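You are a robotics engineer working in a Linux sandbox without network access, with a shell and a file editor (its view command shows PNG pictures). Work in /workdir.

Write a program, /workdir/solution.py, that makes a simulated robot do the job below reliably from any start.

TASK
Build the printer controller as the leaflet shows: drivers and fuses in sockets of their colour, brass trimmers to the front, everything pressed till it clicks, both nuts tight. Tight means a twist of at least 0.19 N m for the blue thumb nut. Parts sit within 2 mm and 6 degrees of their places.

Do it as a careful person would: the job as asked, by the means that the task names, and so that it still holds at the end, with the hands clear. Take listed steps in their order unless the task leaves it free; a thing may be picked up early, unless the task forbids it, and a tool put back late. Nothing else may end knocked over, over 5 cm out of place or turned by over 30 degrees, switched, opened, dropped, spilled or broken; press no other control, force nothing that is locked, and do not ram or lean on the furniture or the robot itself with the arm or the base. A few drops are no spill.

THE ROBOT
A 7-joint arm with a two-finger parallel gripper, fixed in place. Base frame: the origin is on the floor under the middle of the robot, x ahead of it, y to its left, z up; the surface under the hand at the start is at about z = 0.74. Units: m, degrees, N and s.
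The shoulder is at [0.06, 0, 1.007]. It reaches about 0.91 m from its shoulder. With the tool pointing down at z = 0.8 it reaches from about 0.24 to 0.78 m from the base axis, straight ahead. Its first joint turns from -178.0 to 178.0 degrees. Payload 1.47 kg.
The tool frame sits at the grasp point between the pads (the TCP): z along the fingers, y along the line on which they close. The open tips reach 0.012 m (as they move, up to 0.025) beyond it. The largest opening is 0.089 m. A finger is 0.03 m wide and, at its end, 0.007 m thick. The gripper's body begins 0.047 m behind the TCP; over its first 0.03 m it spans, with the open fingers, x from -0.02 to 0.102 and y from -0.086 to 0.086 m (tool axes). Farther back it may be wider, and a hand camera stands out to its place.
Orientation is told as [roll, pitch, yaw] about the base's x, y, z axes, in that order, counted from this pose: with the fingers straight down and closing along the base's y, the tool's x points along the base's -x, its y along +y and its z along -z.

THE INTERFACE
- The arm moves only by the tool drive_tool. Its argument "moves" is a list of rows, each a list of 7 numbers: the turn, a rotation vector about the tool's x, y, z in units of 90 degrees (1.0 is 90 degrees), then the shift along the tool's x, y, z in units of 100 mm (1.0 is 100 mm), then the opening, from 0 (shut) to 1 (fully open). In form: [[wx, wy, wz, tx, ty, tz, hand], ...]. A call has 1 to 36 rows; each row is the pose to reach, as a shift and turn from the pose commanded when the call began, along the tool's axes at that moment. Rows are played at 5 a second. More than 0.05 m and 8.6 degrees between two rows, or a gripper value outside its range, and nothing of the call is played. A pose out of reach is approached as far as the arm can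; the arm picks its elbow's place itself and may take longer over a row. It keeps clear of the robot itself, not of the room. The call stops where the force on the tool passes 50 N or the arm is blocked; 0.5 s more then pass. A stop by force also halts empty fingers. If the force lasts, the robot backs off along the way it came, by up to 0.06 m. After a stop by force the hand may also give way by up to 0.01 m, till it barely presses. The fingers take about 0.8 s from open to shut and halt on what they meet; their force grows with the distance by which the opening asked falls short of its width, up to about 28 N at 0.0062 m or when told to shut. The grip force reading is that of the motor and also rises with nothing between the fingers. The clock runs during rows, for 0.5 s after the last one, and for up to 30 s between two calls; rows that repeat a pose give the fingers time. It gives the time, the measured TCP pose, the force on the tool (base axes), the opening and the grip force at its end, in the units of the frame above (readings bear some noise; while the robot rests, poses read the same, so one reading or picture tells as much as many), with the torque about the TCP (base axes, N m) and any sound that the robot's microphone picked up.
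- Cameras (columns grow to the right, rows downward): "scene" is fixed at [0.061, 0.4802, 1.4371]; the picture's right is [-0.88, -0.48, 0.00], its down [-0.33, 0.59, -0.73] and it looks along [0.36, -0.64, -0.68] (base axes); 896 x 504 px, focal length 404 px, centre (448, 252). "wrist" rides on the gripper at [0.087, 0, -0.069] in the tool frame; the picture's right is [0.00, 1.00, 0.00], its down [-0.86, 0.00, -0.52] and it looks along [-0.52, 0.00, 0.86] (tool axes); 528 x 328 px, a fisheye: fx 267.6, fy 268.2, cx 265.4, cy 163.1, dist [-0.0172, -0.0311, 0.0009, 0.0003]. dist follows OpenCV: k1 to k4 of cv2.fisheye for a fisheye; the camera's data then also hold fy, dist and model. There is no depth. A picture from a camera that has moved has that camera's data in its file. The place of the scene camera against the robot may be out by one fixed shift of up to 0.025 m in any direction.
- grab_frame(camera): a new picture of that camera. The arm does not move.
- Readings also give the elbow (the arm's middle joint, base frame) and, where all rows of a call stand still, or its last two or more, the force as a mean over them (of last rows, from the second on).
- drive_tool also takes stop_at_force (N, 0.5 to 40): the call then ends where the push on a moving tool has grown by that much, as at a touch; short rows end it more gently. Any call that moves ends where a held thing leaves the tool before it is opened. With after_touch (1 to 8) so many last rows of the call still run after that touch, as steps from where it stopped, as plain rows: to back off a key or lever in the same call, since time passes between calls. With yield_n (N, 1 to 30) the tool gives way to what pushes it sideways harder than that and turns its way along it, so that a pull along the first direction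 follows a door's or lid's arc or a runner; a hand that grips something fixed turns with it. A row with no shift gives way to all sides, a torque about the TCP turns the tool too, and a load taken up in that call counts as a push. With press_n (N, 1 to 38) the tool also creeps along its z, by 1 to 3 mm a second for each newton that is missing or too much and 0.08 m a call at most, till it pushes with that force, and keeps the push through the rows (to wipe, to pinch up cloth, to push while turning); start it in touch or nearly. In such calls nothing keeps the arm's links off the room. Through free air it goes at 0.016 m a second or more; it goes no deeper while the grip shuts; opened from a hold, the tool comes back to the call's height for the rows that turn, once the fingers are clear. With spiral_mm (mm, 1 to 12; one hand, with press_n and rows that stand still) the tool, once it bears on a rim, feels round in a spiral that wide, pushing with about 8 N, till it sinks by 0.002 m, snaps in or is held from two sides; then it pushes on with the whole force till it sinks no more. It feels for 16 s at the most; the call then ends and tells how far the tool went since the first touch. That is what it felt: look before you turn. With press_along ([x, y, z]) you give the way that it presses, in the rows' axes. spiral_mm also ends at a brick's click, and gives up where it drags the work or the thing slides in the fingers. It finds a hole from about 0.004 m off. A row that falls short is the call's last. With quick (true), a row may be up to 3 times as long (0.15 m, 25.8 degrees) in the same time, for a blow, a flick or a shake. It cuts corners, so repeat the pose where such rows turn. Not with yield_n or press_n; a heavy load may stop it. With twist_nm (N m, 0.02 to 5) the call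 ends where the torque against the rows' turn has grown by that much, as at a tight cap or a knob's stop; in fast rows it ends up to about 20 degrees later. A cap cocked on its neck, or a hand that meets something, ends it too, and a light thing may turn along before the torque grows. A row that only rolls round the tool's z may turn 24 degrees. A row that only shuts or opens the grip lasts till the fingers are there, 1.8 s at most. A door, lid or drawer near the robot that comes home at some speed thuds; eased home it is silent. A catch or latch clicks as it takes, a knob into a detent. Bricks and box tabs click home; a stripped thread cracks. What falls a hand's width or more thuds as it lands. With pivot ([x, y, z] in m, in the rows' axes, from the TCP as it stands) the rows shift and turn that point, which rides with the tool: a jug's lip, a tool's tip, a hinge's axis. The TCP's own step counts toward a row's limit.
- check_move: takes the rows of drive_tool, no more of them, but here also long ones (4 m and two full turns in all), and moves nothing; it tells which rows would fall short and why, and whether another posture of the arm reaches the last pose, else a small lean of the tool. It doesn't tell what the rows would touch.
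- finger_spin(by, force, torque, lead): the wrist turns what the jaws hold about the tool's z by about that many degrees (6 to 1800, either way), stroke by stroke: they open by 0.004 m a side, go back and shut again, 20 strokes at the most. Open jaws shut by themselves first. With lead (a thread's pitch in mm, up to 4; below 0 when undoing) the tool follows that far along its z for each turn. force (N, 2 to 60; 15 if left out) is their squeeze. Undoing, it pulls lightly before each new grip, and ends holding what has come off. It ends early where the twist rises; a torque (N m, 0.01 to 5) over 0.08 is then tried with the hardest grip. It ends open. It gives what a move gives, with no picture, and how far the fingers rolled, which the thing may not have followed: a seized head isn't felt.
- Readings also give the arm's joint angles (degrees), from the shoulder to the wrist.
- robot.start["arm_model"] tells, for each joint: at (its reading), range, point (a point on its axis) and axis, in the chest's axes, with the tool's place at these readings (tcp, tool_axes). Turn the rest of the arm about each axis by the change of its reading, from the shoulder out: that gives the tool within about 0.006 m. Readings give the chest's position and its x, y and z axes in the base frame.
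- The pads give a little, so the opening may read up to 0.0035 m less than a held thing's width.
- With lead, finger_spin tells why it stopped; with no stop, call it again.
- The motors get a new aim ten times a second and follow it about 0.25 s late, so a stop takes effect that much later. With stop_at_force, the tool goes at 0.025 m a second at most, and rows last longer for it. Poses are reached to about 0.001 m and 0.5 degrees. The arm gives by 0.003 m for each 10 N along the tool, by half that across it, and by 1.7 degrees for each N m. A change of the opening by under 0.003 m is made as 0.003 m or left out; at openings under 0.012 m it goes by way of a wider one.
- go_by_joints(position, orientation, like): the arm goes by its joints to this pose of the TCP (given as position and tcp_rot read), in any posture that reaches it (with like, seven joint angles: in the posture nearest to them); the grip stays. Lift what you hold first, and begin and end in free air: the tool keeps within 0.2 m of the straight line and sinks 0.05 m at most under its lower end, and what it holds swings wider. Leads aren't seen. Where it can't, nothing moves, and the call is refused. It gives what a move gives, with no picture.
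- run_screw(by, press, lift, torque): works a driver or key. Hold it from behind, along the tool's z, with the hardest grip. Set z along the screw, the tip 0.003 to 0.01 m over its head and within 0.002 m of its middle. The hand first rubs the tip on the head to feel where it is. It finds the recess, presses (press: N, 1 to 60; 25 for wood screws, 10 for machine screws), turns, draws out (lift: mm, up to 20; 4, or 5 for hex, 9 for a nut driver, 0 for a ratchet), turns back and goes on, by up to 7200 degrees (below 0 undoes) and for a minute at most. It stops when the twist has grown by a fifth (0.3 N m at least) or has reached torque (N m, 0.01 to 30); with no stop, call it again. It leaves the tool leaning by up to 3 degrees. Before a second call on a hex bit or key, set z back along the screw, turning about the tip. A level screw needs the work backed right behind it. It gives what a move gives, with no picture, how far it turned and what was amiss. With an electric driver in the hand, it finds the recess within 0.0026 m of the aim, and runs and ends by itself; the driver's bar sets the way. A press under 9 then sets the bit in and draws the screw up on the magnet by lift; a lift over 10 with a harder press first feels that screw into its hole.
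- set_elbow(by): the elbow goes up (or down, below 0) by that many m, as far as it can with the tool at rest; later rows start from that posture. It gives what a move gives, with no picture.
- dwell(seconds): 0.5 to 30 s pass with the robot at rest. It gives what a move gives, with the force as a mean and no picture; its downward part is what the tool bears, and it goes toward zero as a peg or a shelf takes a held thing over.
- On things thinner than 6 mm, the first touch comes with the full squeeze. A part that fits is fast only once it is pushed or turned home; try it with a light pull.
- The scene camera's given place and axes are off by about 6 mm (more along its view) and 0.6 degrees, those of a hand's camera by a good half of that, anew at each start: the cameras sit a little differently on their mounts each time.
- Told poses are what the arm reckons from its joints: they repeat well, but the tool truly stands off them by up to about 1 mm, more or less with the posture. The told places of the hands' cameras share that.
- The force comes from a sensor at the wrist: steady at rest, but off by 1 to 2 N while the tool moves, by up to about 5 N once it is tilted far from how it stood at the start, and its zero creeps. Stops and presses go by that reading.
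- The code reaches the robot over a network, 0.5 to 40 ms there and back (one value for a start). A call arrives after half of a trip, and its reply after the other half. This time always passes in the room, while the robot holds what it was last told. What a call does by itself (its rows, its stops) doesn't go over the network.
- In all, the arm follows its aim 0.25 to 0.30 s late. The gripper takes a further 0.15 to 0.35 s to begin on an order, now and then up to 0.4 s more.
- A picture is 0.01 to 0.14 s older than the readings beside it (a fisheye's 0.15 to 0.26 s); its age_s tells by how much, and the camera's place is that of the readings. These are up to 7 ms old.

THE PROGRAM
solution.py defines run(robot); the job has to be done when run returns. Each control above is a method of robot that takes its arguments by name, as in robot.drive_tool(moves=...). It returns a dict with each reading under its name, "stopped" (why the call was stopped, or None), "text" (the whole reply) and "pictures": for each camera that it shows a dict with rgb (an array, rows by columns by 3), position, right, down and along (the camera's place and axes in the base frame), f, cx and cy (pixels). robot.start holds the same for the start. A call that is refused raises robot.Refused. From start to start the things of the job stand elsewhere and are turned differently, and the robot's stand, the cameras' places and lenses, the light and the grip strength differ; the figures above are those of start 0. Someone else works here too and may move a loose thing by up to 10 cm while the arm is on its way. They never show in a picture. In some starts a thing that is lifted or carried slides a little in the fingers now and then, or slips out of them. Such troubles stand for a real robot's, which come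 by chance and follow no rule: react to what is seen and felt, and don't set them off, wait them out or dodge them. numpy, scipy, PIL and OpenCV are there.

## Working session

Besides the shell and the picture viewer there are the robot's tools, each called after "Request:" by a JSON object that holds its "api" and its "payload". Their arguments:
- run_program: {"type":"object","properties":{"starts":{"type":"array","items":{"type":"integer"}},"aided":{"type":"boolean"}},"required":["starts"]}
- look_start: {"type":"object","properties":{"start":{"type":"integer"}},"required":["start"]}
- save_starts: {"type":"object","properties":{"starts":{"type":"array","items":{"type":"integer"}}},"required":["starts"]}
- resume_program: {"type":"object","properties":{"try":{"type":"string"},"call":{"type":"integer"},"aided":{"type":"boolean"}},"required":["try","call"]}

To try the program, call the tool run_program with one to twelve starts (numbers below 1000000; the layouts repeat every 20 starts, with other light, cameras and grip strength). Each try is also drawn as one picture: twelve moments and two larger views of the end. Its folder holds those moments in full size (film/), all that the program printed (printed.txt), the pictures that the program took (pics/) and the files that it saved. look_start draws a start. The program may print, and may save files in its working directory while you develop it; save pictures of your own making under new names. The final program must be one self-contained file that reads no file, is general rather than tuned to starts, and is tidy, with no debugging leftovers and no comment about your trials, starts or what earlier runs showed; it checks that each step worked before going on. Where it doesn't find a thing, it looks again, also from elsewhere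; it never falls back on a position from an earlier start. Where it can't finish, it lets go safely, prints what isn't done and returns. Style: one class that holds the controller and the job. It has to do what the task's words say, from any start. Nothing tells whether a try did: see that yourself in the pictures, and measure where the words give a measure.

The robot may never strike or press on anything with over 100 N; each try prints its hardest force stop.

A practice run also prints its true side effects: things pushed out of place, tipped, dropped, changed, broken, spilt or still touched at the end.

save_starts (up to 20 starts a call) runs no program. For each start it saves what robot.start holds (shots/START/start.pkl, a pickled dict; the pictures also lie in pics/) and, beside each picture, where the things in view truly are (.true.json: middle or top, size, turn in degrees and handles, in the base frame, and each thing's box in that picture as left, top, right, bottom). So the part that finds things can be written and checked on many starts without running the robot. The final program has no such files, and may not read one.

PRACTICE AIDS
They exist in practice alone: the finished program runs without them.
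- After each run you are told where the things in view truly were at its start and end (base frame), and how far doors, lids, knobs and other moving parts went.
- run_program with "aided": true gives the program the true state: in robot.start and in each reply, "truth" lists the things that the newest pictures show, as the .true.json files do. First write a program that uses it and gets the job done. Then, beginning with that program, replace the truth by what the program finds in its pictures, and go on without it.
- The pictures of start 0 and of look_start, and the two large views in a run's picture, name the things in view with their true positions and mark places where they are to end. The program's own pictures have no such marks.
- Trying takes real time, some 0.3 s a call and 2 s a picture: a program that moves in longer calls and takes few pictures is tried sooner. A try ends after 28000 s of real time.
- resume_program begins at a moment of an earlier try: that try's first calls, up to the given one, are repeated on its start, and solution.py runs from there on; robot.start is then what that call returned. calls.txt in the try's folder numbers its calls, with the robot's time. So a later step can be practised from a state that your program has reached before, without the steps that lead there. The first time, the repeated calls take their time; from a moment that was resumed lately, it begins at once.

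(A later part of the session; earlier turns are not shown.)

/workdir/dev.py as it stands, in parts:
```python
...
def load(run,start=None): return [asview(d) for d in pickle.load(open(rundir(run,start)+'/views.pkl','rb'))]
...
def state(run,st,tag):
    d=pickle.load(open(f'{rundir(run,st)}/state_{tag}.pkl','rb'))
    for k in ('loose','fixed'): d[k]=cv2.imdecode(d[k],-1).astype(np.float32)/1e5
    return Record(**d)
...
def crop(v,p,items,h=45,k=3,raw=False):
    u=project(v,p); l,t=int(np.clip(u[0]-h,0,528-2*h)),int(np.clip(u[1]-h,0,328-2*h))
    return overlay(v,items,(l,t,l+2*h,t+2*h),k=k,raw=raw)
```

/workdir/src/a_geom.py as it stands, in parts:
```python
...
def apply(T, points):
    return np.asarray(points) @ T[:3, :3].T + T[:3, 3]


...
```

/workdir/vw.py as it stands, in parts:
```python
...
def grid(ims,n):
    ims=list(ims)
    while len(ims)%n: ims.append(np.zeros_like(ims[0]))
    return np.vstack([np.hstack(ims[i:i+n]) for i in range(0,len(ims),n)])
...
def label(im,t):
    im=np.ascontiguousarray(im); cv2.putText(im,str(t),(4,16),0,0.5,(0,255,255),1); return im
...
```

```bash
cd /workdir && python3 - <<'E'
from dev import *
vs=load('015',0); S=state('014',0,'nut')
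p=apply(S.base,(-0.1086,0,0.052))
cv2.imwrite('v/a.png',grid([label(crop(v,p,[],h=60,k=3,raw=True),v.number) for v in vs],4))
E
```

```text
(no output)
```

View /workdir/v/a.png

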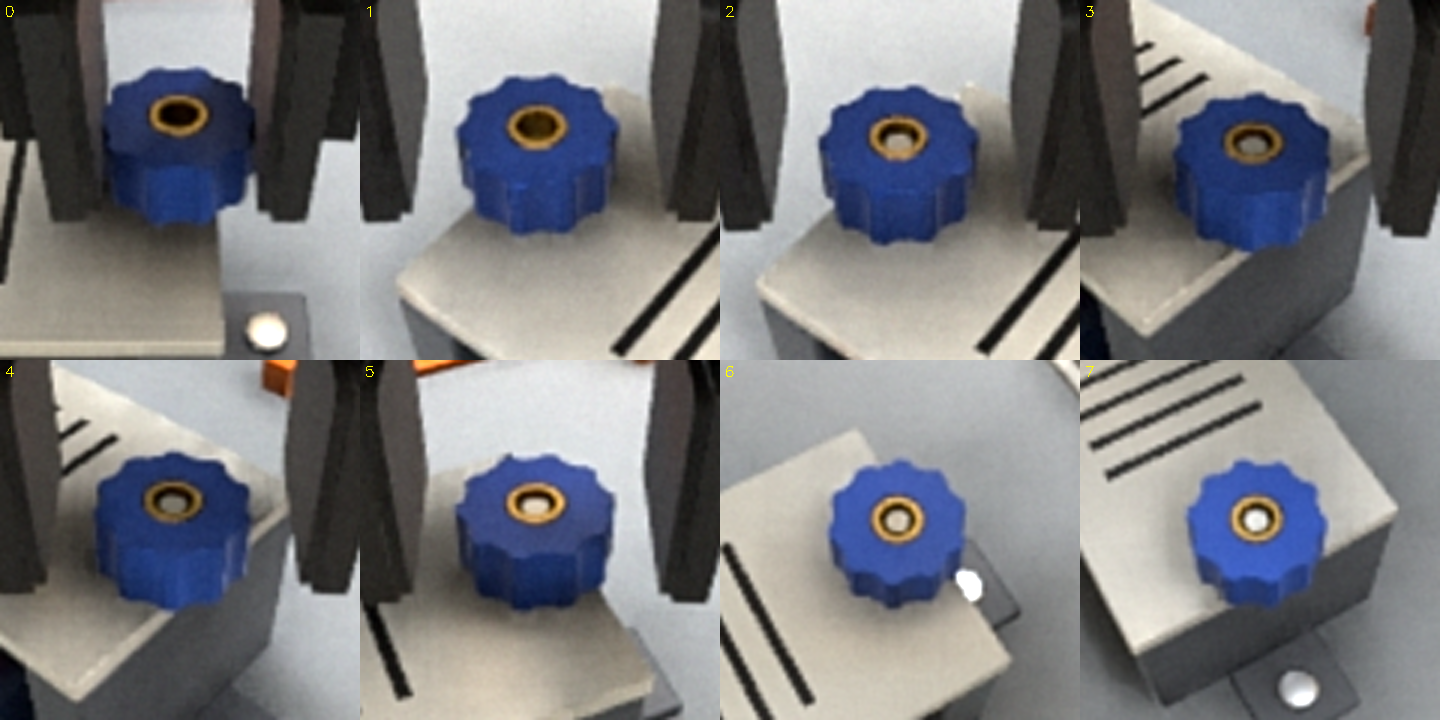

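```bash
cd /workdir; ls; wc -l src/*; cat mk.sh ed.py
```

```text
__pycache__
base.py
cal3.pkl
dev.py
dev0.py
dims.py
ed.py
mk.sh
old
pics
runs
shots
solution.py
src
start0
t.py
t2.py
v
vw.py
x1.py
  122 src/a_geom.py
  248 src/b_fit.py
  148 src/c_parts.py
  143 src/d_arm.py
  192 src/e_find.py
  497 src/f_class.py
   88 src/z_dev.py
 1438 total
#!/bin/bash
# mk.sh [extra files]: solution.py = src/[a-y]_*.py + extras
cd /workdir; cat src/[a-y]_*.py "$@" > solution.py; python3 -m py_compile solution.py
def sub(f,*pairs):
    f='/workdir/src/'+f; s=open(f).read()
    for a,b in zip(pairs[::2],pairs[1::2]):
        assert a in s,a
        s=s.replace(a,b)
    open(f,'w').write(s)
def between(f,a,b,new):
    f='/workdir/src/'+f; s=open(f).read(); i=s.index(a); j=s.index(b,i) if b else len(s)
    open(f,'w').write(s[:i]+new+s[j:])
```

```bash
cd /workdir; cat src/a_geom.py src/b_fit.py
```

```text
import functools
import itertools
from types import SimpleNamespace as Record

import cv2
import numpy as np
from scipy.optimize import least_squares
from scipy.spatial.transform import Rotation

MM = 1e-3
X, Y, Z = np.eye(3)


# ---------------------------------------------------------------- poses (4 x 4, metres)

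def pose(at=(0, 0, 0), rot=np.eye(3)):
    T = np.eye(4)
    T[:3, :3], T[:3, 3] = rot, at
    return T


def shift(*by):
    return pose(np.ravel(by))


def turn(axis, degrees):
    return pose(rot=Rotation.from_rotvec(np.multiply(axis, degrees), degrees=True).as_matrix())


DOWN = turn(X, 180)


def inv(T):
    return pose(-T[:3, :3].T @ T[:3, 3], T[:3, :3].T)


def apply(T, points):
    return np.asarray(points) @ T[:3, :3].T + T[:3, 3]


def nudge(T, twist):
    """T shifted along the outer axes and turned about its own origin."""
    return pose(T[:3, 3] + twist[:3], Rotation.from_rotvec(twist[3:]).as_matrix() @ T[:3, :3])


def twist_between(A, B):
    """The twist that nudges A into B."""
    return np.r_[B[:3, 3] - A[:3, 3], Rotation.from_matrix(B[:3, :3] @ A[:3, :3].T).as_rotvec()]


def apart(A, B):
    """Distance (m) and angle (degrees) between two poses."""
    twist = twist_between(A, B)
    return np.linalg.norm(twist[:3]), np.degrees(np.linalg.norm(twist[3:]))


def heading(vector):
    return np.degrees(np.arctan2(vector[1], vector[0]))


def level(T, z):
    """T set level at a height."""
    return shift(*T[:2, 3], z) @ turn(Z, heading(T[:3, 0]))


def wrap(degrees):
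    return (degrees + 180) % 360 - 180


def unit(vector):
    return vector / np.linalg.norm(vector, axis=-1, keepdims=True)


# ---------------------------------------------------------------- views (a fisheye, or with no lens a pinhole)

def project(view, points):
    """Pixels of points in the base frame."""
    p = apply(inv(view.camera), points)
    r = np.hypot(p[..., 0], p[..., 1]) + 1e-12
    angle = np.minimum(np.arctan2(r, p[..., 2]), 1.5)
    bent = np.tan(angle) if view.lens is None else angle * np.polyval(view.lens, angle ** 2)
    return view.centre + view.focal * p[..., :2] * (bent / r)[..., None]


def rays(view, pixels):
    """Unit directions in the base frame through pixels."""
    p = (np.asarray(pixels, float) - view.centre) / view.focal
    bent = np.hypot(p[..., 0], p[..., 1]) + 1e-12
    angle = np.arctan(bent)
    for _ in range(0 if view.lens is None else 6):
        angle = np.minimum(bent / np.polyval(view.lens, angle ** 2), 1.5)
    local = np.concatenate([p * (np.sin(angle) / bent)[..., None], np.cos(angle)[..., None]], -1)
    return local @ view.camera[:3, :3].T


def on_level(view, pixels, z):
    """Where the rays through pixels meet the level z."""
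    ray, eye = rays(view, pixels), view.camera[:3, 3]
    return eye + ray * ((z - eye[2]) / np.minimum(ray[..., 2], -0.05))[..., None]


def sample(view, image, points, outside=0):
    """What an image of this view shows at a grid of points."""
    uv = project(view, points).astype(np.float32)
    return cv2.remap(image, uv[..., 0], uv[..., 1], cv2.INTER_LINEAR, borderValue=(outside,) * 3)


def pixel_grid(size):
    return np.dstack(np.meshgrid(np.arange(size[0]), np.arange(size[1])))


def plan_view(view, middle, half, step):
    """The view as a camera in its place, looking straight down, would show a square round middle."""
    eye, n = view.camera[:3, 3], int(2 * half / step)
    plan = Record(camera=shift(eye) @ DOWN, focal=(eye[2] - middle[2]) / step, lens=None, size=(n, n), step=step,
                  centre=(n - 1) / 2 + (eye - middle)[:2] * (1, -1) / step)
    points = on_level(plan, pixel_grid(plan.size), middle[2])
    coarser = step * view.focal[0] / np.linalg.norm(eye - middle)
    plan.rgb = sample(view, blur(view.rgb, 0.4 * coarser), points)
    plan.hidden = sample(view, view.hidden.astype(np.float32), points, outside=1) > 0
    plan.softness = np.hypot(view.softness / coarser, 0.4)
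    return plan

# ---------------------------------------------------------------- solid models

def prism(paint, outline, low, high, axis=2):
    """A solid over an anticlockwise outline, from low to high along an axis (all in mm)."""
    outline = np.asarray(outline, float)
    ring = [np.roll(np.c_[outline, np.full(len(outline), h)], axis + 1, axis=1) * MM for h in (low, high)]
    faces = [ring[1], ring[0][::-1]]
    if high - low > 0.1:
        faces += [np.array([ring[0][i - 1], ring[0][i], ring[1][i], ring[1][i - 1]]) for i in range(len(outline))]
    return Record(paint=paint, faces=faces, low=ring[0].min(0), high=ring[1].max(0))


def block(paint, x, y, z):
    """A box; a side is (from, to), or one length about zero."""
    x, y, z = (sorted(side) if np.ndim(side) else (-side / 2, side / 2) for side in (x, y, z))
    return prism(paint, [(x[0], y[0]), (x[1], y[0]), (x[1], y[1]), (x[0], y[1])], *z)


def rod(paint, at, across, span, axis=2):
    angles = np.linspace(0, 2 * np.pi, 16, endpoint=False)
    return prism(paint, np.add(at, across / 2 * np.c_[np.cos(angles), np.sin(angles)]), *span, axis)


def about(middle, length):
    return middle - length / 2, middle + length / 2


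def mark(height):
    """The span of a flat mark on a face at this height."""
    return height, height + 0.02


def frame(paint, at, size, wall, z):
    """Four walls round a rectangular opening; size is taken over the walls."""
    (x, y), (w, d) = at, size
    return ([block(paint, about(x, w), about(y + s * (d - wall) / 2, wall), z) for s in (-1, 1)]
            + [block(paint, about(x + s * (w - wall) / 2, wall), about(y, d - 2 * wall), z) for s in (-1, 1)])


def build(solids):
    """A model to draw: faces of one paint that look the same way share a shade."""
    shades, faces, points = {}, [], []
    for index, solid in enumerate(solids):
        for corners in solid.faces:
            after = np.roll(corners, -1, 0)
            normal = unit(np.cross(corners, after).sum(0))
            main = int(np.argmax(np.abs(normal) + [1e-6, 0, 0]))
            shade = shades.setdefault((solid.paint, "-+"[int(normal[main] > 0)] + "xyz"[main]), len(shades) + 1)
            first = len(points)
            for a, b in zip(corners, after):
                points += list(np.linspace(a, b, 1 + int(np.linalg.norm(b - a) / (8 * MM)), endpoint=False))
            faces.append((index, shade, slice(first, len(points)), normal, normal @ corners[0]))
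    solid, shade, span, normal, offset = zip(*faces)
    return Record(points=np.array(points), solid=np.array(solid), shade=np.array((0,) + shade), span=span,
                  normal=np.array(normal), offset=np.array(offset), shades=shades,
                  low=np.array([s.low for s in solids]), high=np.array([s.high for s in solids]))


def resting(model, up):
    """The pose in which a model rests on the origin's level with one of its axes up."""
    T = pose(rot=Rotation.align_vectors([Z], [up])[0].as_matrix())
    points = apply(T, model.points)
    return shift(*-(points.min(0) + points.max(0))[:2] / 2, -points[:, 2].min()) @ T


def back_to_front(model, eye):
    """The faces turned to the eye (in the model's frame), in the order in which to paint them."""
    low, high = model.low[:, None], model.high[:, None]
    below = high <= model.low + 1e-7
    above = low >= model.high - 1e-7
    cannot_hide = ((below & (eye >= high)) | (above & (eye <= low))).any(-1)
    hides = ~cannot_hide & cannot_hide.T
    waiting = hides.sum(1) - 0.1 * np.linalg.norm((model.low + model.high) / 2 - eye, axis=1)
    rank = np.zeros(len(waiting))
    for step in range(len(waiting)):
        solid = np.argmin(waiting)
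        rank[solid], waiting[solid] = step, np.inf
        waiting -= hides[:, solid]
    facing = np.flatnonzero(model.normal @ eye > model.offset)
    return facing[np.argsort(rank[model.solid[facing]], kind="stable")]


def draw(view, model, T, window=None, fine=1):
    """Face numbers (0 is none) in a window (left, top, right, bottom) of the view."""
    left, top, right, bottom = window or (0, 0, *view.size)
    uv = project(view, apply(T, model.points))
    uv = np.round((((uv - (left, top) + 0.5) * fine) - 0.5) * 16).astype(np.int32)
    image = np.zeros(((bottom - top) * fine, (right - left) * fine), np.uint16)
    for face in back_to_front(model, apply(inv(T), view.camera[:3, 3])):
        cv2.fillPoly(image, [uv[model.span[face]]], int(face) + 1, shift=4)
    return image


def window_round(view, points, margin):
    uv = project(view, points)
    low = np.clip(np.floor(uv.min(0) - margin), 0, view.size)
    high = np.clip(np.ceil(uv.max(0) + margin), 0, view.size)
    return tuple(int(v) for v in (*low, *high))


def grow(mask, by):
    disc = cv2.getStructuringElement(cv2.MORPH_ELLIPSE, (2 * by + 1,) * 2)
    return cv2.dilate(mask.astype(np.uint8), disc) > 0


def blur(image, sigma):
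    return cv2.GaussianBlur(image, (0, 0), sigma, borderType=cv2.BORDER_REPLICATE).reshape(image.shape)


# ---------------------------------------------------------------- fitting a model to a picture

def coverage(view, model, faces, fine):
    """The share of each pixel that each shade covers, as blurred as the camera shows it."""
    h, w = faces.shape[0] // fine, faces.shape[1] // fine
    shade = model.shade[faces]
    present = np.flatnonzero(np.bincount(shade.ravel()))
    column = np.zeros(present[-1] + 1, int)
    column[present] = np.arange(len(present))
    cell = (np.arange(h * fine) // fine)[:, None] * w + np.arange(w * fine) // fine
    count = np.bincount((cell * len(present) + column[shade]).ravel(), minlength=w * h * len(present))
    return present, blur(count.reshape(h, w, -1).astype(np.float32) / fine ** 2, view.softness)


def pixel_flow(view, model, T, faces, window, used):
    """How each used pixel of the drawn model moves with a twist of its pose."""
    left, top, right, bottom = window
    ray = rays(view, np.dstack(np.meshgrid(np.arange(left, right), np.arange(top, bottom))))
    eye = view.camera[:3, 3]
    normals = np.r_[[Z], model.normal @ T[:3, :3].T]
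    gaps = np.r_[0, model.offset + normals[1:] @ (T[:3, 3] - eye)]
    depth = np.where(faces > 0, gaps[faces] / np.minimum((ray * normals[faces]).sum(-1), -1e-3), 9)
    depth = np.clip(depth, 0.02, 9).astype(np.float32)
    close, wide = (cv2.erode(depth, np.ones((size, size), np.uint8)) for size in (3, 25))
    point = eye + ray[used] * np.minimum(np.where(close < 9, close, wide), 1)[used, None]
    pixel = project(view, point)
    flow = np.stack([project(view, point + 1e-5 * axis) - pixel for axis in (X, Y, Z)], -1) / 1e-5
    return np.concatenate([flow, np.cross((point - T[:3, 3])[:, None], flow)], -1)


def compare(view, model, T, scale=1.0, tile=36):
    """Draws the model at T and compares its edges with the picture's. Light and glare are unknown, so
    each shade gets the colour that suits the picture best, tile by tile.

    Gives the normal equations of a step of the pose, the shades' colours, and how much of the edges
    round the model is explained; None if too little of the model is in sight."""
    reach = int(2 + 2 * scale)
    window = left, top, right, bottom = window_round(view, apply(T, model.points), 2 * reach + 2)
    w, h = right - left, bottom - top
    if min(w, h) < 12:
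        return None
    fine = 4 if w * h < 20000 else 3
    faces = draw(view, model, T, window, fine)
    coarse = faces[fine // 2::fine, fine // 2::fine]
    free = ~view.hidden[top:bottom, left:right]
    used = grow(coarse > 0, reach) & free
    if (used & (coarse > 0)).sum() < 30:
        return None
    present, cover = coverage(view, model, faces, fine)
    picture = view.rgb[top:bottom, left:right]
    weight = free.astype(np.float32)[..., None]
    near, far = (blur(weight, s * scale) + 1e-6 for s in (0.6, 2.2))

    def edges(image):
        image = blur(image * weight, 0.6 * scale)
        return image / near - blur(image, 2.12 * scale) / far

    basis, seen, cover = edges(cover), edges(picture)[used], cover[used]
    row, col = np.nonzero(used)
    slope = np.stack([basis[row, np.minimum(col + 1, w - 1)] - basis[row, np.maximum(col - 1, 0)],
                      basis[np.minimum(row + 1, h - 1), col] - basis[np.maximum(row - 1, 0), col]], -1) / 2
    basis, area = basis[used], cover.sum(0)
    plain = (cover.T @ picture[used]) / (area[:, None] + 1e-3)
    flow = pixel_flow(view, model, T, coarse, window, used)

    size = tile * max(1, scale / 2)
    across, down = (max(1, int(length / size)) for length in (w, h))
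    tiles = row * down // h * across + col * across // w
    information, pull, left_over, tint = np.zeros((6, 6)), np.zeros(6), 0.0, np.zeros_like(plain)
    for number in np.unique(tiles):
        here = tiles == number
        shades = np.abs(basis[here]).max(0) > 2e-3
        A, b = basis[here][:, shades], seen[here]
        trust = np.ones((len(b), 1))
        for _ in range(2):
            solver = np.linalg.inv((A * trust).T @ A + 0.01 * np.eye(shades.sum()))
            colours = solver @ ((A * trust).T @ b + 0.01 * plain[shades])
            miss = b - A @ colours
            error = (miss ** 2).sum(1)
            trust = 1 / (1 + error / (6 * error.mean() + 1e-5))[:, None]
        jacobian = -(colours.T @ slope[here][:, shades]) @ flow[here]
        flat = jacobian.reshape(len(b), -1)
        jacobian = (flat - A @ (solver @ ((A * trust).T @ flat))).reshape(-1, 6)
        noise = 10 * scale ** 2 * (error.mean() + 0.1 * (b ** 2).sum(1).mean() + 2e-5)
        weighted = jacobian * np.repeat(trust, 3, 0) / noise
        information += weighted.T @ jacobian
        pull += weighted.T @ miss.ravel()
        left_over += error.sum()
        tint[shades] += cover[here][:, shades].sum(0)[:, None] * colours
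    names = [next((name for name, n in model.shades.items() if n == shade), None) for shade in present]
    energy = float((seen ** 2).sum())
    return Record(pose=T, information=information, pull=pull, gain=energy - left_over, score=1 - left_over / energy,
                  colours=dict(zip(names, tint / (area[:, None] + 1e-3))), areas=dict(zip(names, area)),
                  sight=(used & (coarse > 0)).sum() / (coarse > 0).sum())


def fit(views, model, T, spread, scales=(2, 1, 1), axes=np.eye(3)):
    """The pose near T that suits the pictures best. spread tells how far (mm along, then degrees about
    the given axes) it may be expected to lie off."""
    both = np.kron(np.eye(2), axes)
    prior = both @ np.diag(np.r_[np.multiply(spread[:3], MM), np.radians(spread[3:])] ** -2.0) @ both.T
    start = T
    for scale in scales:
        for _ in range(4):
            results = [result for view in views if (result := compare(view, model, T, scale))]
            if not results:
                return None
            information = sum(result.information for result in results)
            pull = sum(result.pull for result in results) - prior @ twist_between(start, T)
            step = np.linalg.solve(information + prior, pull)
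            before, after = (project(views[0], apply(S, model.points)) for S in (T, nudge(T, step)))
            moved = np.abs(after - before).max()
            T = nudge(T, step * min(1, 3 * scale / (moved + 1e-9)))
            if moved < 0.12 * scale:
                break
    return Record(pose=T, information=information, score=np.mean([result.score for result in results]))


def solve_mount(views, model, T, mount, told):
    """The camera's mount and the pose of a level thing at T's height that make all views of it agree."""
    arm_error = np.diag(np.r_[[0.3 * MM] * 3, [0.0015] * 3] ** 2)
    doubt = np.r_[[4 * MM] * 3, [0.008] * 3, 1, 1, 0.05 * MM, 0.001, 0.001, 1]
    for scales in ((4, 3, 2), (2, 1), (1,)):
        sightings = []
        for view in views:
            view.camera = view.tool @ mount
            result = fit([view], model, T, np.multiply((2, 2, 2, 0.4, 0.4, 0.4), scales[0]), scales)
            if result:
                weight = np.linalg.inv(np.linalg.inv(result.information + np.eye(6)) + arm_error)
                sightings.append((view.tool, inv(view.camera) @ result.pose, np.linalg.cholesky(weight).T))

        def misses(x):
            return np.concatenate([x / doubt] + [w @ twist_between(nudge(T, x[6:]), tool @ nudge(told, x[:6]) @ seen)
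                                                 for tool, seen, w in sightings])

        x = least_squares(misses, np.zeros(12), x_scale=MM, loss="soft_l1").x
        mount, T = nudge(told, x[:6]), level(nudge(T, x[6:]), T[2, 3])
    return mount, T
```

```bash
cd /workdir; cat src/c_parts.py src/d_arm.py
```

```text
# ---------------------------------------------------------------- the kit (mm; x right, y back, z up from the foot)

SIDES = (-1, 1)
DRIVER_COLOURS = ("red", "green", "purple", "white", "blue")
DRIVER_X = (-68.2, -34.1, 0, 34.1, 68.2)
BACK_ROW, FRONT_ROW = 14.5, -17.8
FUSE_X = {"red": -37.5, "yellow": 37.5}
HEADER_X = (-74.5, 74.5)
STUD_X = (-108.6, 108.6)


def base_solids():
    solids = [block("slate", 205.2, 57.2, (0, 4.1))]
    for s in SIDES:
        solids += [block("slate", (s * 102.6, s * 114.8), 57.2, (0, 43)),
                   block("slate", (s * 114.8, s * 136.6), 24, (0, 4)),
                   rod("steel", (s * 127.4, 0), 8.7, (4, 5.8)),
                   rod("steel", (s * 108.6, 0), 4.8, (43, 58)),
                   rod("slate", (s * 92, 18), 4.5, (10, 16))]
    return solids + [rod("slate", (x, s * 18), 9.5, (4.1, 10)) for x in (-92, 0, 92) for s in SIDES]


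def socket_solids(paint, x, y, crosswise=False):
    def bar(paint, offset, width, length, z):
        if crosswise:
            return block(paint, about(x, length), about(y + offset, width), z)
        return block(paint, about(x + offset, width), about(y, length), z)

    return ([bar(paint, 0, 7.6, 22.85, (1.6, 7.3))] + [bar(paint, s * 6.35, 5.1, 22.85, (1.6, 9.9)) for s in SIDES]
            + [bar("dark " + paint, s * 6.35, 2.4, 20.5, mark(9.9)) for s in SIDES])


def board_solids():
    solids = [block("navy", 200, 58, (0, 1.6))] + [rod("black", (s * 91.6, 18), 4.4, mark(1.6)) for s in SIDES]
    for paint, x in zip(DRIVER_COLOURS, DRIVER_X):
        solids += socket_solids(paint, x, BACK_ROW)
    for x in (-51.2, -17.1, 17.1, 51.2):
        solids += [block("black", about(x, 5.6), about(19, 5.6), (1.6, 2.9)), rod("steel", (x, 8.1), 5.2, (1.6, 6))]
    for paint, x in FUSE_X.items():
        solids += [block(paint, about(x, 21.3), about(FRONT_ROW, 7.1), (1.6, 8.7)),
                   block("dark " + paint, about(x, 18.4), about(FRONT_ROW, 2.8), mark(8.7))]
    for x in HEADER_X:
        solids += frame("pine", (x, FRONT_ROW), (22.5, 11.4), 1.3, (1.6, 9.6))
    return solids + socket_solids("black", 0, FRONT_ROW, crosswise=True)


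def cover_solids():
    solids = [block("white", 230, 58.2, (0, 3.9)), rod("teal", (0, 0), 31.8, mark(3.9))]
    solids += frame("white", (0, 0), (47.2, 47.2), 2.4, (3.9, 7.5))
    for s in SIDES:
        solids.append(rod("steel", (s * 108.5, 0), 7.2, mark(3.9)))
        solids += [block("black", about(s * (39 + 8 * i), 1.8), 36.2, mark(3.9)) for i in range(6)]
    return solids


def module_solids(paint):
    solids = [block(paint, 15.2, 20.3, (8.6, 10.1))]
    for s in SIDES:
        solids.append(block("black", about(s * 6.35, 2.5), 20.3, (6, 8.6)))
        for y in (np.arange(8) - 3.5) * 2.54:
            solids += [block("brass", about(s * 6.35, 0.7), about(y, 0.7), (0, 6)),
                       block("brass", about(s * 6.35, 1.2), about(y, 1.2), mark(10.1))]
    return solids


def driver_solids(paint):
    return module_solids(paint) + [block("black", 9, about(2, 9), (10.1, 11.1)),
                                   rod("brass", (0, -7.8), 4.3, (10.1, 11.7))]


def radio_solids():
    return module_solids("black") + [block("steel", 9.8, 13.7, (10.1, 12.8))]


def sink_solids():
    return ([block("metal", 13, 13, (0, 2.4)), block("dark metal", 13, 13, mark(2.4))]
            + [block("metal", about(i * 2.975, 1.1), 13, (2.42, 11.6)) for i in range(-2, 3)])


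def fuse_solids(paint):
    return ([block(paint, 18.8, 5, (7, 19))] + [block("steel", about(s * 4.6, 5.2), 0.8, (0, 7)) for s in SIDES]
            + [block("dark " + paint, about(s * 1.3, 1.8), 3, mark(19)) for s in SIDES])


def terminal_solids():
    solids = [block("green", 21, 11, (8, 21)), block("green", 18, 7, (0, 8))]
    for x in (np.arange(4) - 1.5) * 5.05:
        solids += [rod("steel", (15, x), 3.1, span, axis=1) for span in ((-5.52, -5.5), mark(5.5))]
        solids.append(block("black", about(x, 3), 3.8, mark(21)))
    return solids


def fan_solids():
    corners = [(18, -20), (20, -18), (20, 18), (18, 20), (-18, 20), (-20, 18), (-20, -18), (-18, -20)]
    return ([prism("black", corners, 0, 10), rod("dark black", (0, 0), 36, mark(10)),
             rod("blue", (0, 0), 16.4, mark(10.03))]
            + [rod("slate", (x * 15.6, y * 15.6), 4.4, mark(10)) for x in SIDES for y in SIDES])


def nut_solids():
    return [rod("blue", (0, 0), 24.5, (0, 12)), rod("brass", (0, 0), 9.4, mark(12)),
            rod("black", (0, 0), 6.3, mark(12.03))]


class Part(Record):
    __eq__, __hash__ = object.__eq__, object.__hash__


def kind(name, solids, period, tips, entry, rests=(Z,), shank=16.3, holder=0):
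    """A kind of part. It looks the same after a turn by period, and rests are the axes that may point up as it
    lies ready. The fingertips reach down to the height tips on it, or to shank when it is taken lying. It meets
    its place at entry over its seat. Upright, it waits at the height holder."""
    model = build(solids)
    low, high = model.points.min(0), model.points.max(0)
    return Part(name=name, model=model, size=high - low, middle=(low + high) / 2, period=period,
                  radius=np.linalg.norm(high - low) / 2, tips=tips * MM, entry=entry * MM, shank=shank * MM,
                  rests=[(shift(0, 0, holder * MM), period) if up is Z else (resting(model, up), 360) for up in rests])


BASE = build(base_solids())
BOARD = kind("board", board_solids(), 360, -4, 5)
COVER = kind("cover", cover_solids(), 180, -4, 15)
DRIVERS = [kind(paint + " driver", driver_solids(paint), 360, 7, 6) for paint in DRIVER_COLOURS]
SINK = kind("heat sink", sink_solids(), 180, 3, 2)
FUSES = [kind(paint + " fuse", fuse_solids(paint), 180, 10, 5, (Z, Y), shank=12.5, holder=5) for paint in FUSE_X]
RADIO = kind("radio module", radio_solids(), 180, 7, 6)
TERMINAL = kind("terminal block", terminal_solids(), 180, 11, 7, (Z, Y))
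FAN = kind("fan", fan_solids(), 90, 5, 4)
NUT = kind("thumb nut", nut_solids(), 30, 3, 11)
SMALL_PARTS = [*DRIVERS, SINK, *FUSES, RADIO, TERMINAL, FAN, NUT]


def leaflet():
    """The steps in their order: a part and its seat on the base."""
    def on_board(x, y, z):
        return shift(x * MM, y * MM, (11 + z) * MM)

    return [(BOARD, on_board(0, 0, 0)),
            *((driver, on_board(x, BACK_ROW, 4.2)) for driver, x in zip(DRIVERS, DRIVER_X)),
            *((SINK, on_board(x, BACK_ROW + 2, 15.4)) for x in DRIVER_X),
            *((fuse, on_board(x, FRONT_ROW, 3.1)) for fuse, x in zip(FUSES, FUSE_X.values())),
            (RADIO, on_board(0, FRONT_ROW, 4.2) @ turn(Z, 90)),
            *((TERMINAL, on_board(x, FRONT_ROW, 2.6)) for x in HEADER_X),
            (COVER, shift(0, 0, 43 * MM)),
            (FAN, shift(0, 0, 46.9 * MM)),
            *((NUT, shift(x * MM, 0, 46.9 * MM)) for x in STUD_X)]


# ---------------------------------------------------------------- the hand

SHOULDER, SHOULDER_HEIGHT = np.array([0.06, 0, 0]), 1.007
FULL_GAP = 89 * MM
TRAVEL = 0.15


def hand_pose(at, side, tilt=0):
    """The fingers pointing down at a place, the camera toward the heading side, then swung up by tilt."""
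    return shift(at) @ turn(Z, side) @ DOWN @ turn(Y, tilt)


def tip_reach(gap):
    """How far the fingertips stand out beyond the TCP."""
    return np.interp(gap / MM, (0, 13, 22, 40, 58, 67, 89), (24.8, 25.3, 25.3, 24.2, 21.7, 19.5, 12.6)) * MM


def opening_for(gap):
    return float(np.interp(gap / MM, (0, 12.9, 22.1, 36, 70.9, 88.8), (0, 0.15, 0.25, 0.4, 0.8, 1)))


def hand_boxes(gap):
    """Boxes (low and high corner, tool frame) round the fingers, their linkage, the body, camera and wrist."""
    g, tip = gap / 2 / MM, tip_reach(gap) / MM
    finger = [((-15, g, tip - 19), (15, g + 7.5, tip)), ((-15, g, tip - 45), (15, g + 12.5, tip - 17)),
              ((-17, g, tip - 58), (17, g + 20, tip - 42)), ((-19, g, -55), (19, g + 38, tip - 52))]
    boxes = [np.sort(np.array(box) * (1, s, 1), axis=0) for box in finger for s in SIDES]
    return np.array(boxes + [((-26, -62, -77), (26, 62, -44)), ((-52, -55, -150), (52, 55, -77)),
                             ((20, -26, -100), (108, 26, -44)), ((-48, -48, -340), (48, 48, -150))]) * MM


@functools.lru_cache
def hand_points(gap):
    """Points that fill the hand's boxes, and the volume (cubic mm) that each stands for."""
    points, volumes = [], []
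    for low, high in hand_boxes(gap):
        counts = np.clip(np.round((high - low) / (3 * MM)), 2, 8).astype(int)
        points += itertools.product(*map(np.linspace, low, high, counts))
        volumes += [np.prod((high - low) / MM / counts)] * np.prod(counts)
    return np.array(points), np.array(volumes)


def corners_of(low, high):
    return np.array(list(itertools.product(*zip(low, high))))


def bearing(point):
    return heading(point - SHOULDER)


def to_stance(T, roll_near=0):
    """A pose as bearing, reach, height, roll of the wrist and lean: blending these keeps off the wrist's stop."""
    at, across = T[:3, 3], np.cross(-Z, T[:3, 2])
    lean = across / (np.linalg.norm(across) + 1e-12) * np.degrees(np.arctan2(np.linalg.norm(across), -T[2, 2]))
    roll = heading((turn(-lean, 1) @ T)[:3, 0]) - bearing(at)
    lean = apply(turn(Z, -bearing(at)), lean)
    return np.r_[bearing(at), np.hypot(*(at - SHOULDER)[:2]), at[2], roll_near + wrap(roll - roll_near), lean[:2]]


def from_stance(stance):
    angle, reach, height, roll, *lean = stance
    return shift(SHOULDER) @ turn(Z, angle) @ shift(reach, 0, height) @ turn((*lean, 0), 1) @ hand_pose((0, 0, 0), roll)


def roll_of(T):
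    return abs(to_stance(T)[3])


def overstretch(T):
    """How far the wrist would be beyond the arm's comfortable reach."""
    x, y, z = apply(inv(T), SHOULDER + SHOULDER_HEIGHT * Z)
    return max(np.hypot(np.hypot(x, y) - 0.076, z + 0.247) - 0.63, 0)


def subdivide(poses, metres, degrees):
    """The poses after the first, with enough between them that no step is longer than given."""
    steps = []
    for A, B in zip(poses, poses[1:]):
        length, angle = apart(A, B)
        n = int(max(length / metres, angle / degrees)) + 1
        steps += [nudge(A, twist_between(A, B) * k / n) for k in range(1, n + 1)]
    return steps


class Trouble(Exception):
    """A step that did not work out."""


def hidden_by_hand(view, margin):
    """The pixels that show the fingers or the lens's dark corners."""
    mask = np.uint8(np.linalg.norm(pixel_grid(view.size) - view.centre, axis=2) > view.focal[0] * 0.97)
    for box in hand_boxes(view.gap)[:8]:
        outline = cv2.convexHull(np.round(project(view, apply(view.tool, corners_of(*box)))).astype(np.int32))
        cv2.fillConvexPoly(mask, outline, 1)
    return grow(mask, margin)


# ---------------------------------------------------------------- ways to take hold

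SLANT = 60


def upright(T):
    return T[2, 2] > 0.85


def footing(part, T):
    """The level frame under the middle of a part, along its most level edges, and the part's size in it."""
    F = turn(Z, heading(T[:3, np.argmin(np.abs(T[2, :3]))]))
    points = apply(inv(F) @ T, part.model.points)
    low, high = points.min(0), points.max(0)
    return F @ shift(*(low + high)[:2] / 2, low[2]), high - low


def top_grips(part, T):
    """Grips from above. Only the plain ones, centred and straight, leave room to fit the part."""
    F, size = footing(part, T)
    tips = part.tips if upright(T) else 1.2 * MM
    for side in range(0, 360, min(90, part.period)):
        width = size[1] if side % 180 == 0 else size[0]
        leans = (0, -12, 12, -24, 24, 36, 48) if part.tips > 0 else (0,)
        for offset, lean, play in itertools.product((0, -8, 8), leans, (10, 5)) if width < 70 * MM else ():
            edge = np.sign(lean) * 15 * MM
            low = max(tips - abs(edge) * np.sin(np.radians(abs(lean))), min(tips, 1.2 * MM))
            corner = (offset * MM - edge * (1 - abs(lean) / 45), 0, low)
            tool = F @ turn(Z, side) @ hand_pose(corner, 0, lean) @ shift(edge, 0, -tip_reach(width))
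            yield Record(tool=tool, width=width, gap=width + play * MM, slanted=False,
                         plain=lean == 0 and (offset == 0 or part.tips < 0),
                         cost=8 * abs(offset) + 6 * abs(lean) + 15 * (10 - play))


def slanted_grips(part, T):
    """Grips on a lying part from which a quarter turn of the hand brings its top up, or nearer to that."""
    F, size = footing(part, T)
    for side in range(0, 360, 90):
        ahead = F @ turn(Z, side)
        length, width = size[:2] if side % 180 == 0 else size[1::-1]
        if ahead[:3, 0] @ T[:3, 2] < -0.9 or T[2, 2] < -0.9:
            corner = (length / 2 - min(part.shank, length + 1.5 * MM), 0, 0.6 * MM)
            tool = ahead @ hand_pose(corner, 0, SLANT) @ shift(15 * MM, 0, -tip_reach(width))
            yield Record(tool=tool, width=width, gap=width + 10 * MM, slanted=True, plain=False, cost=0)
```

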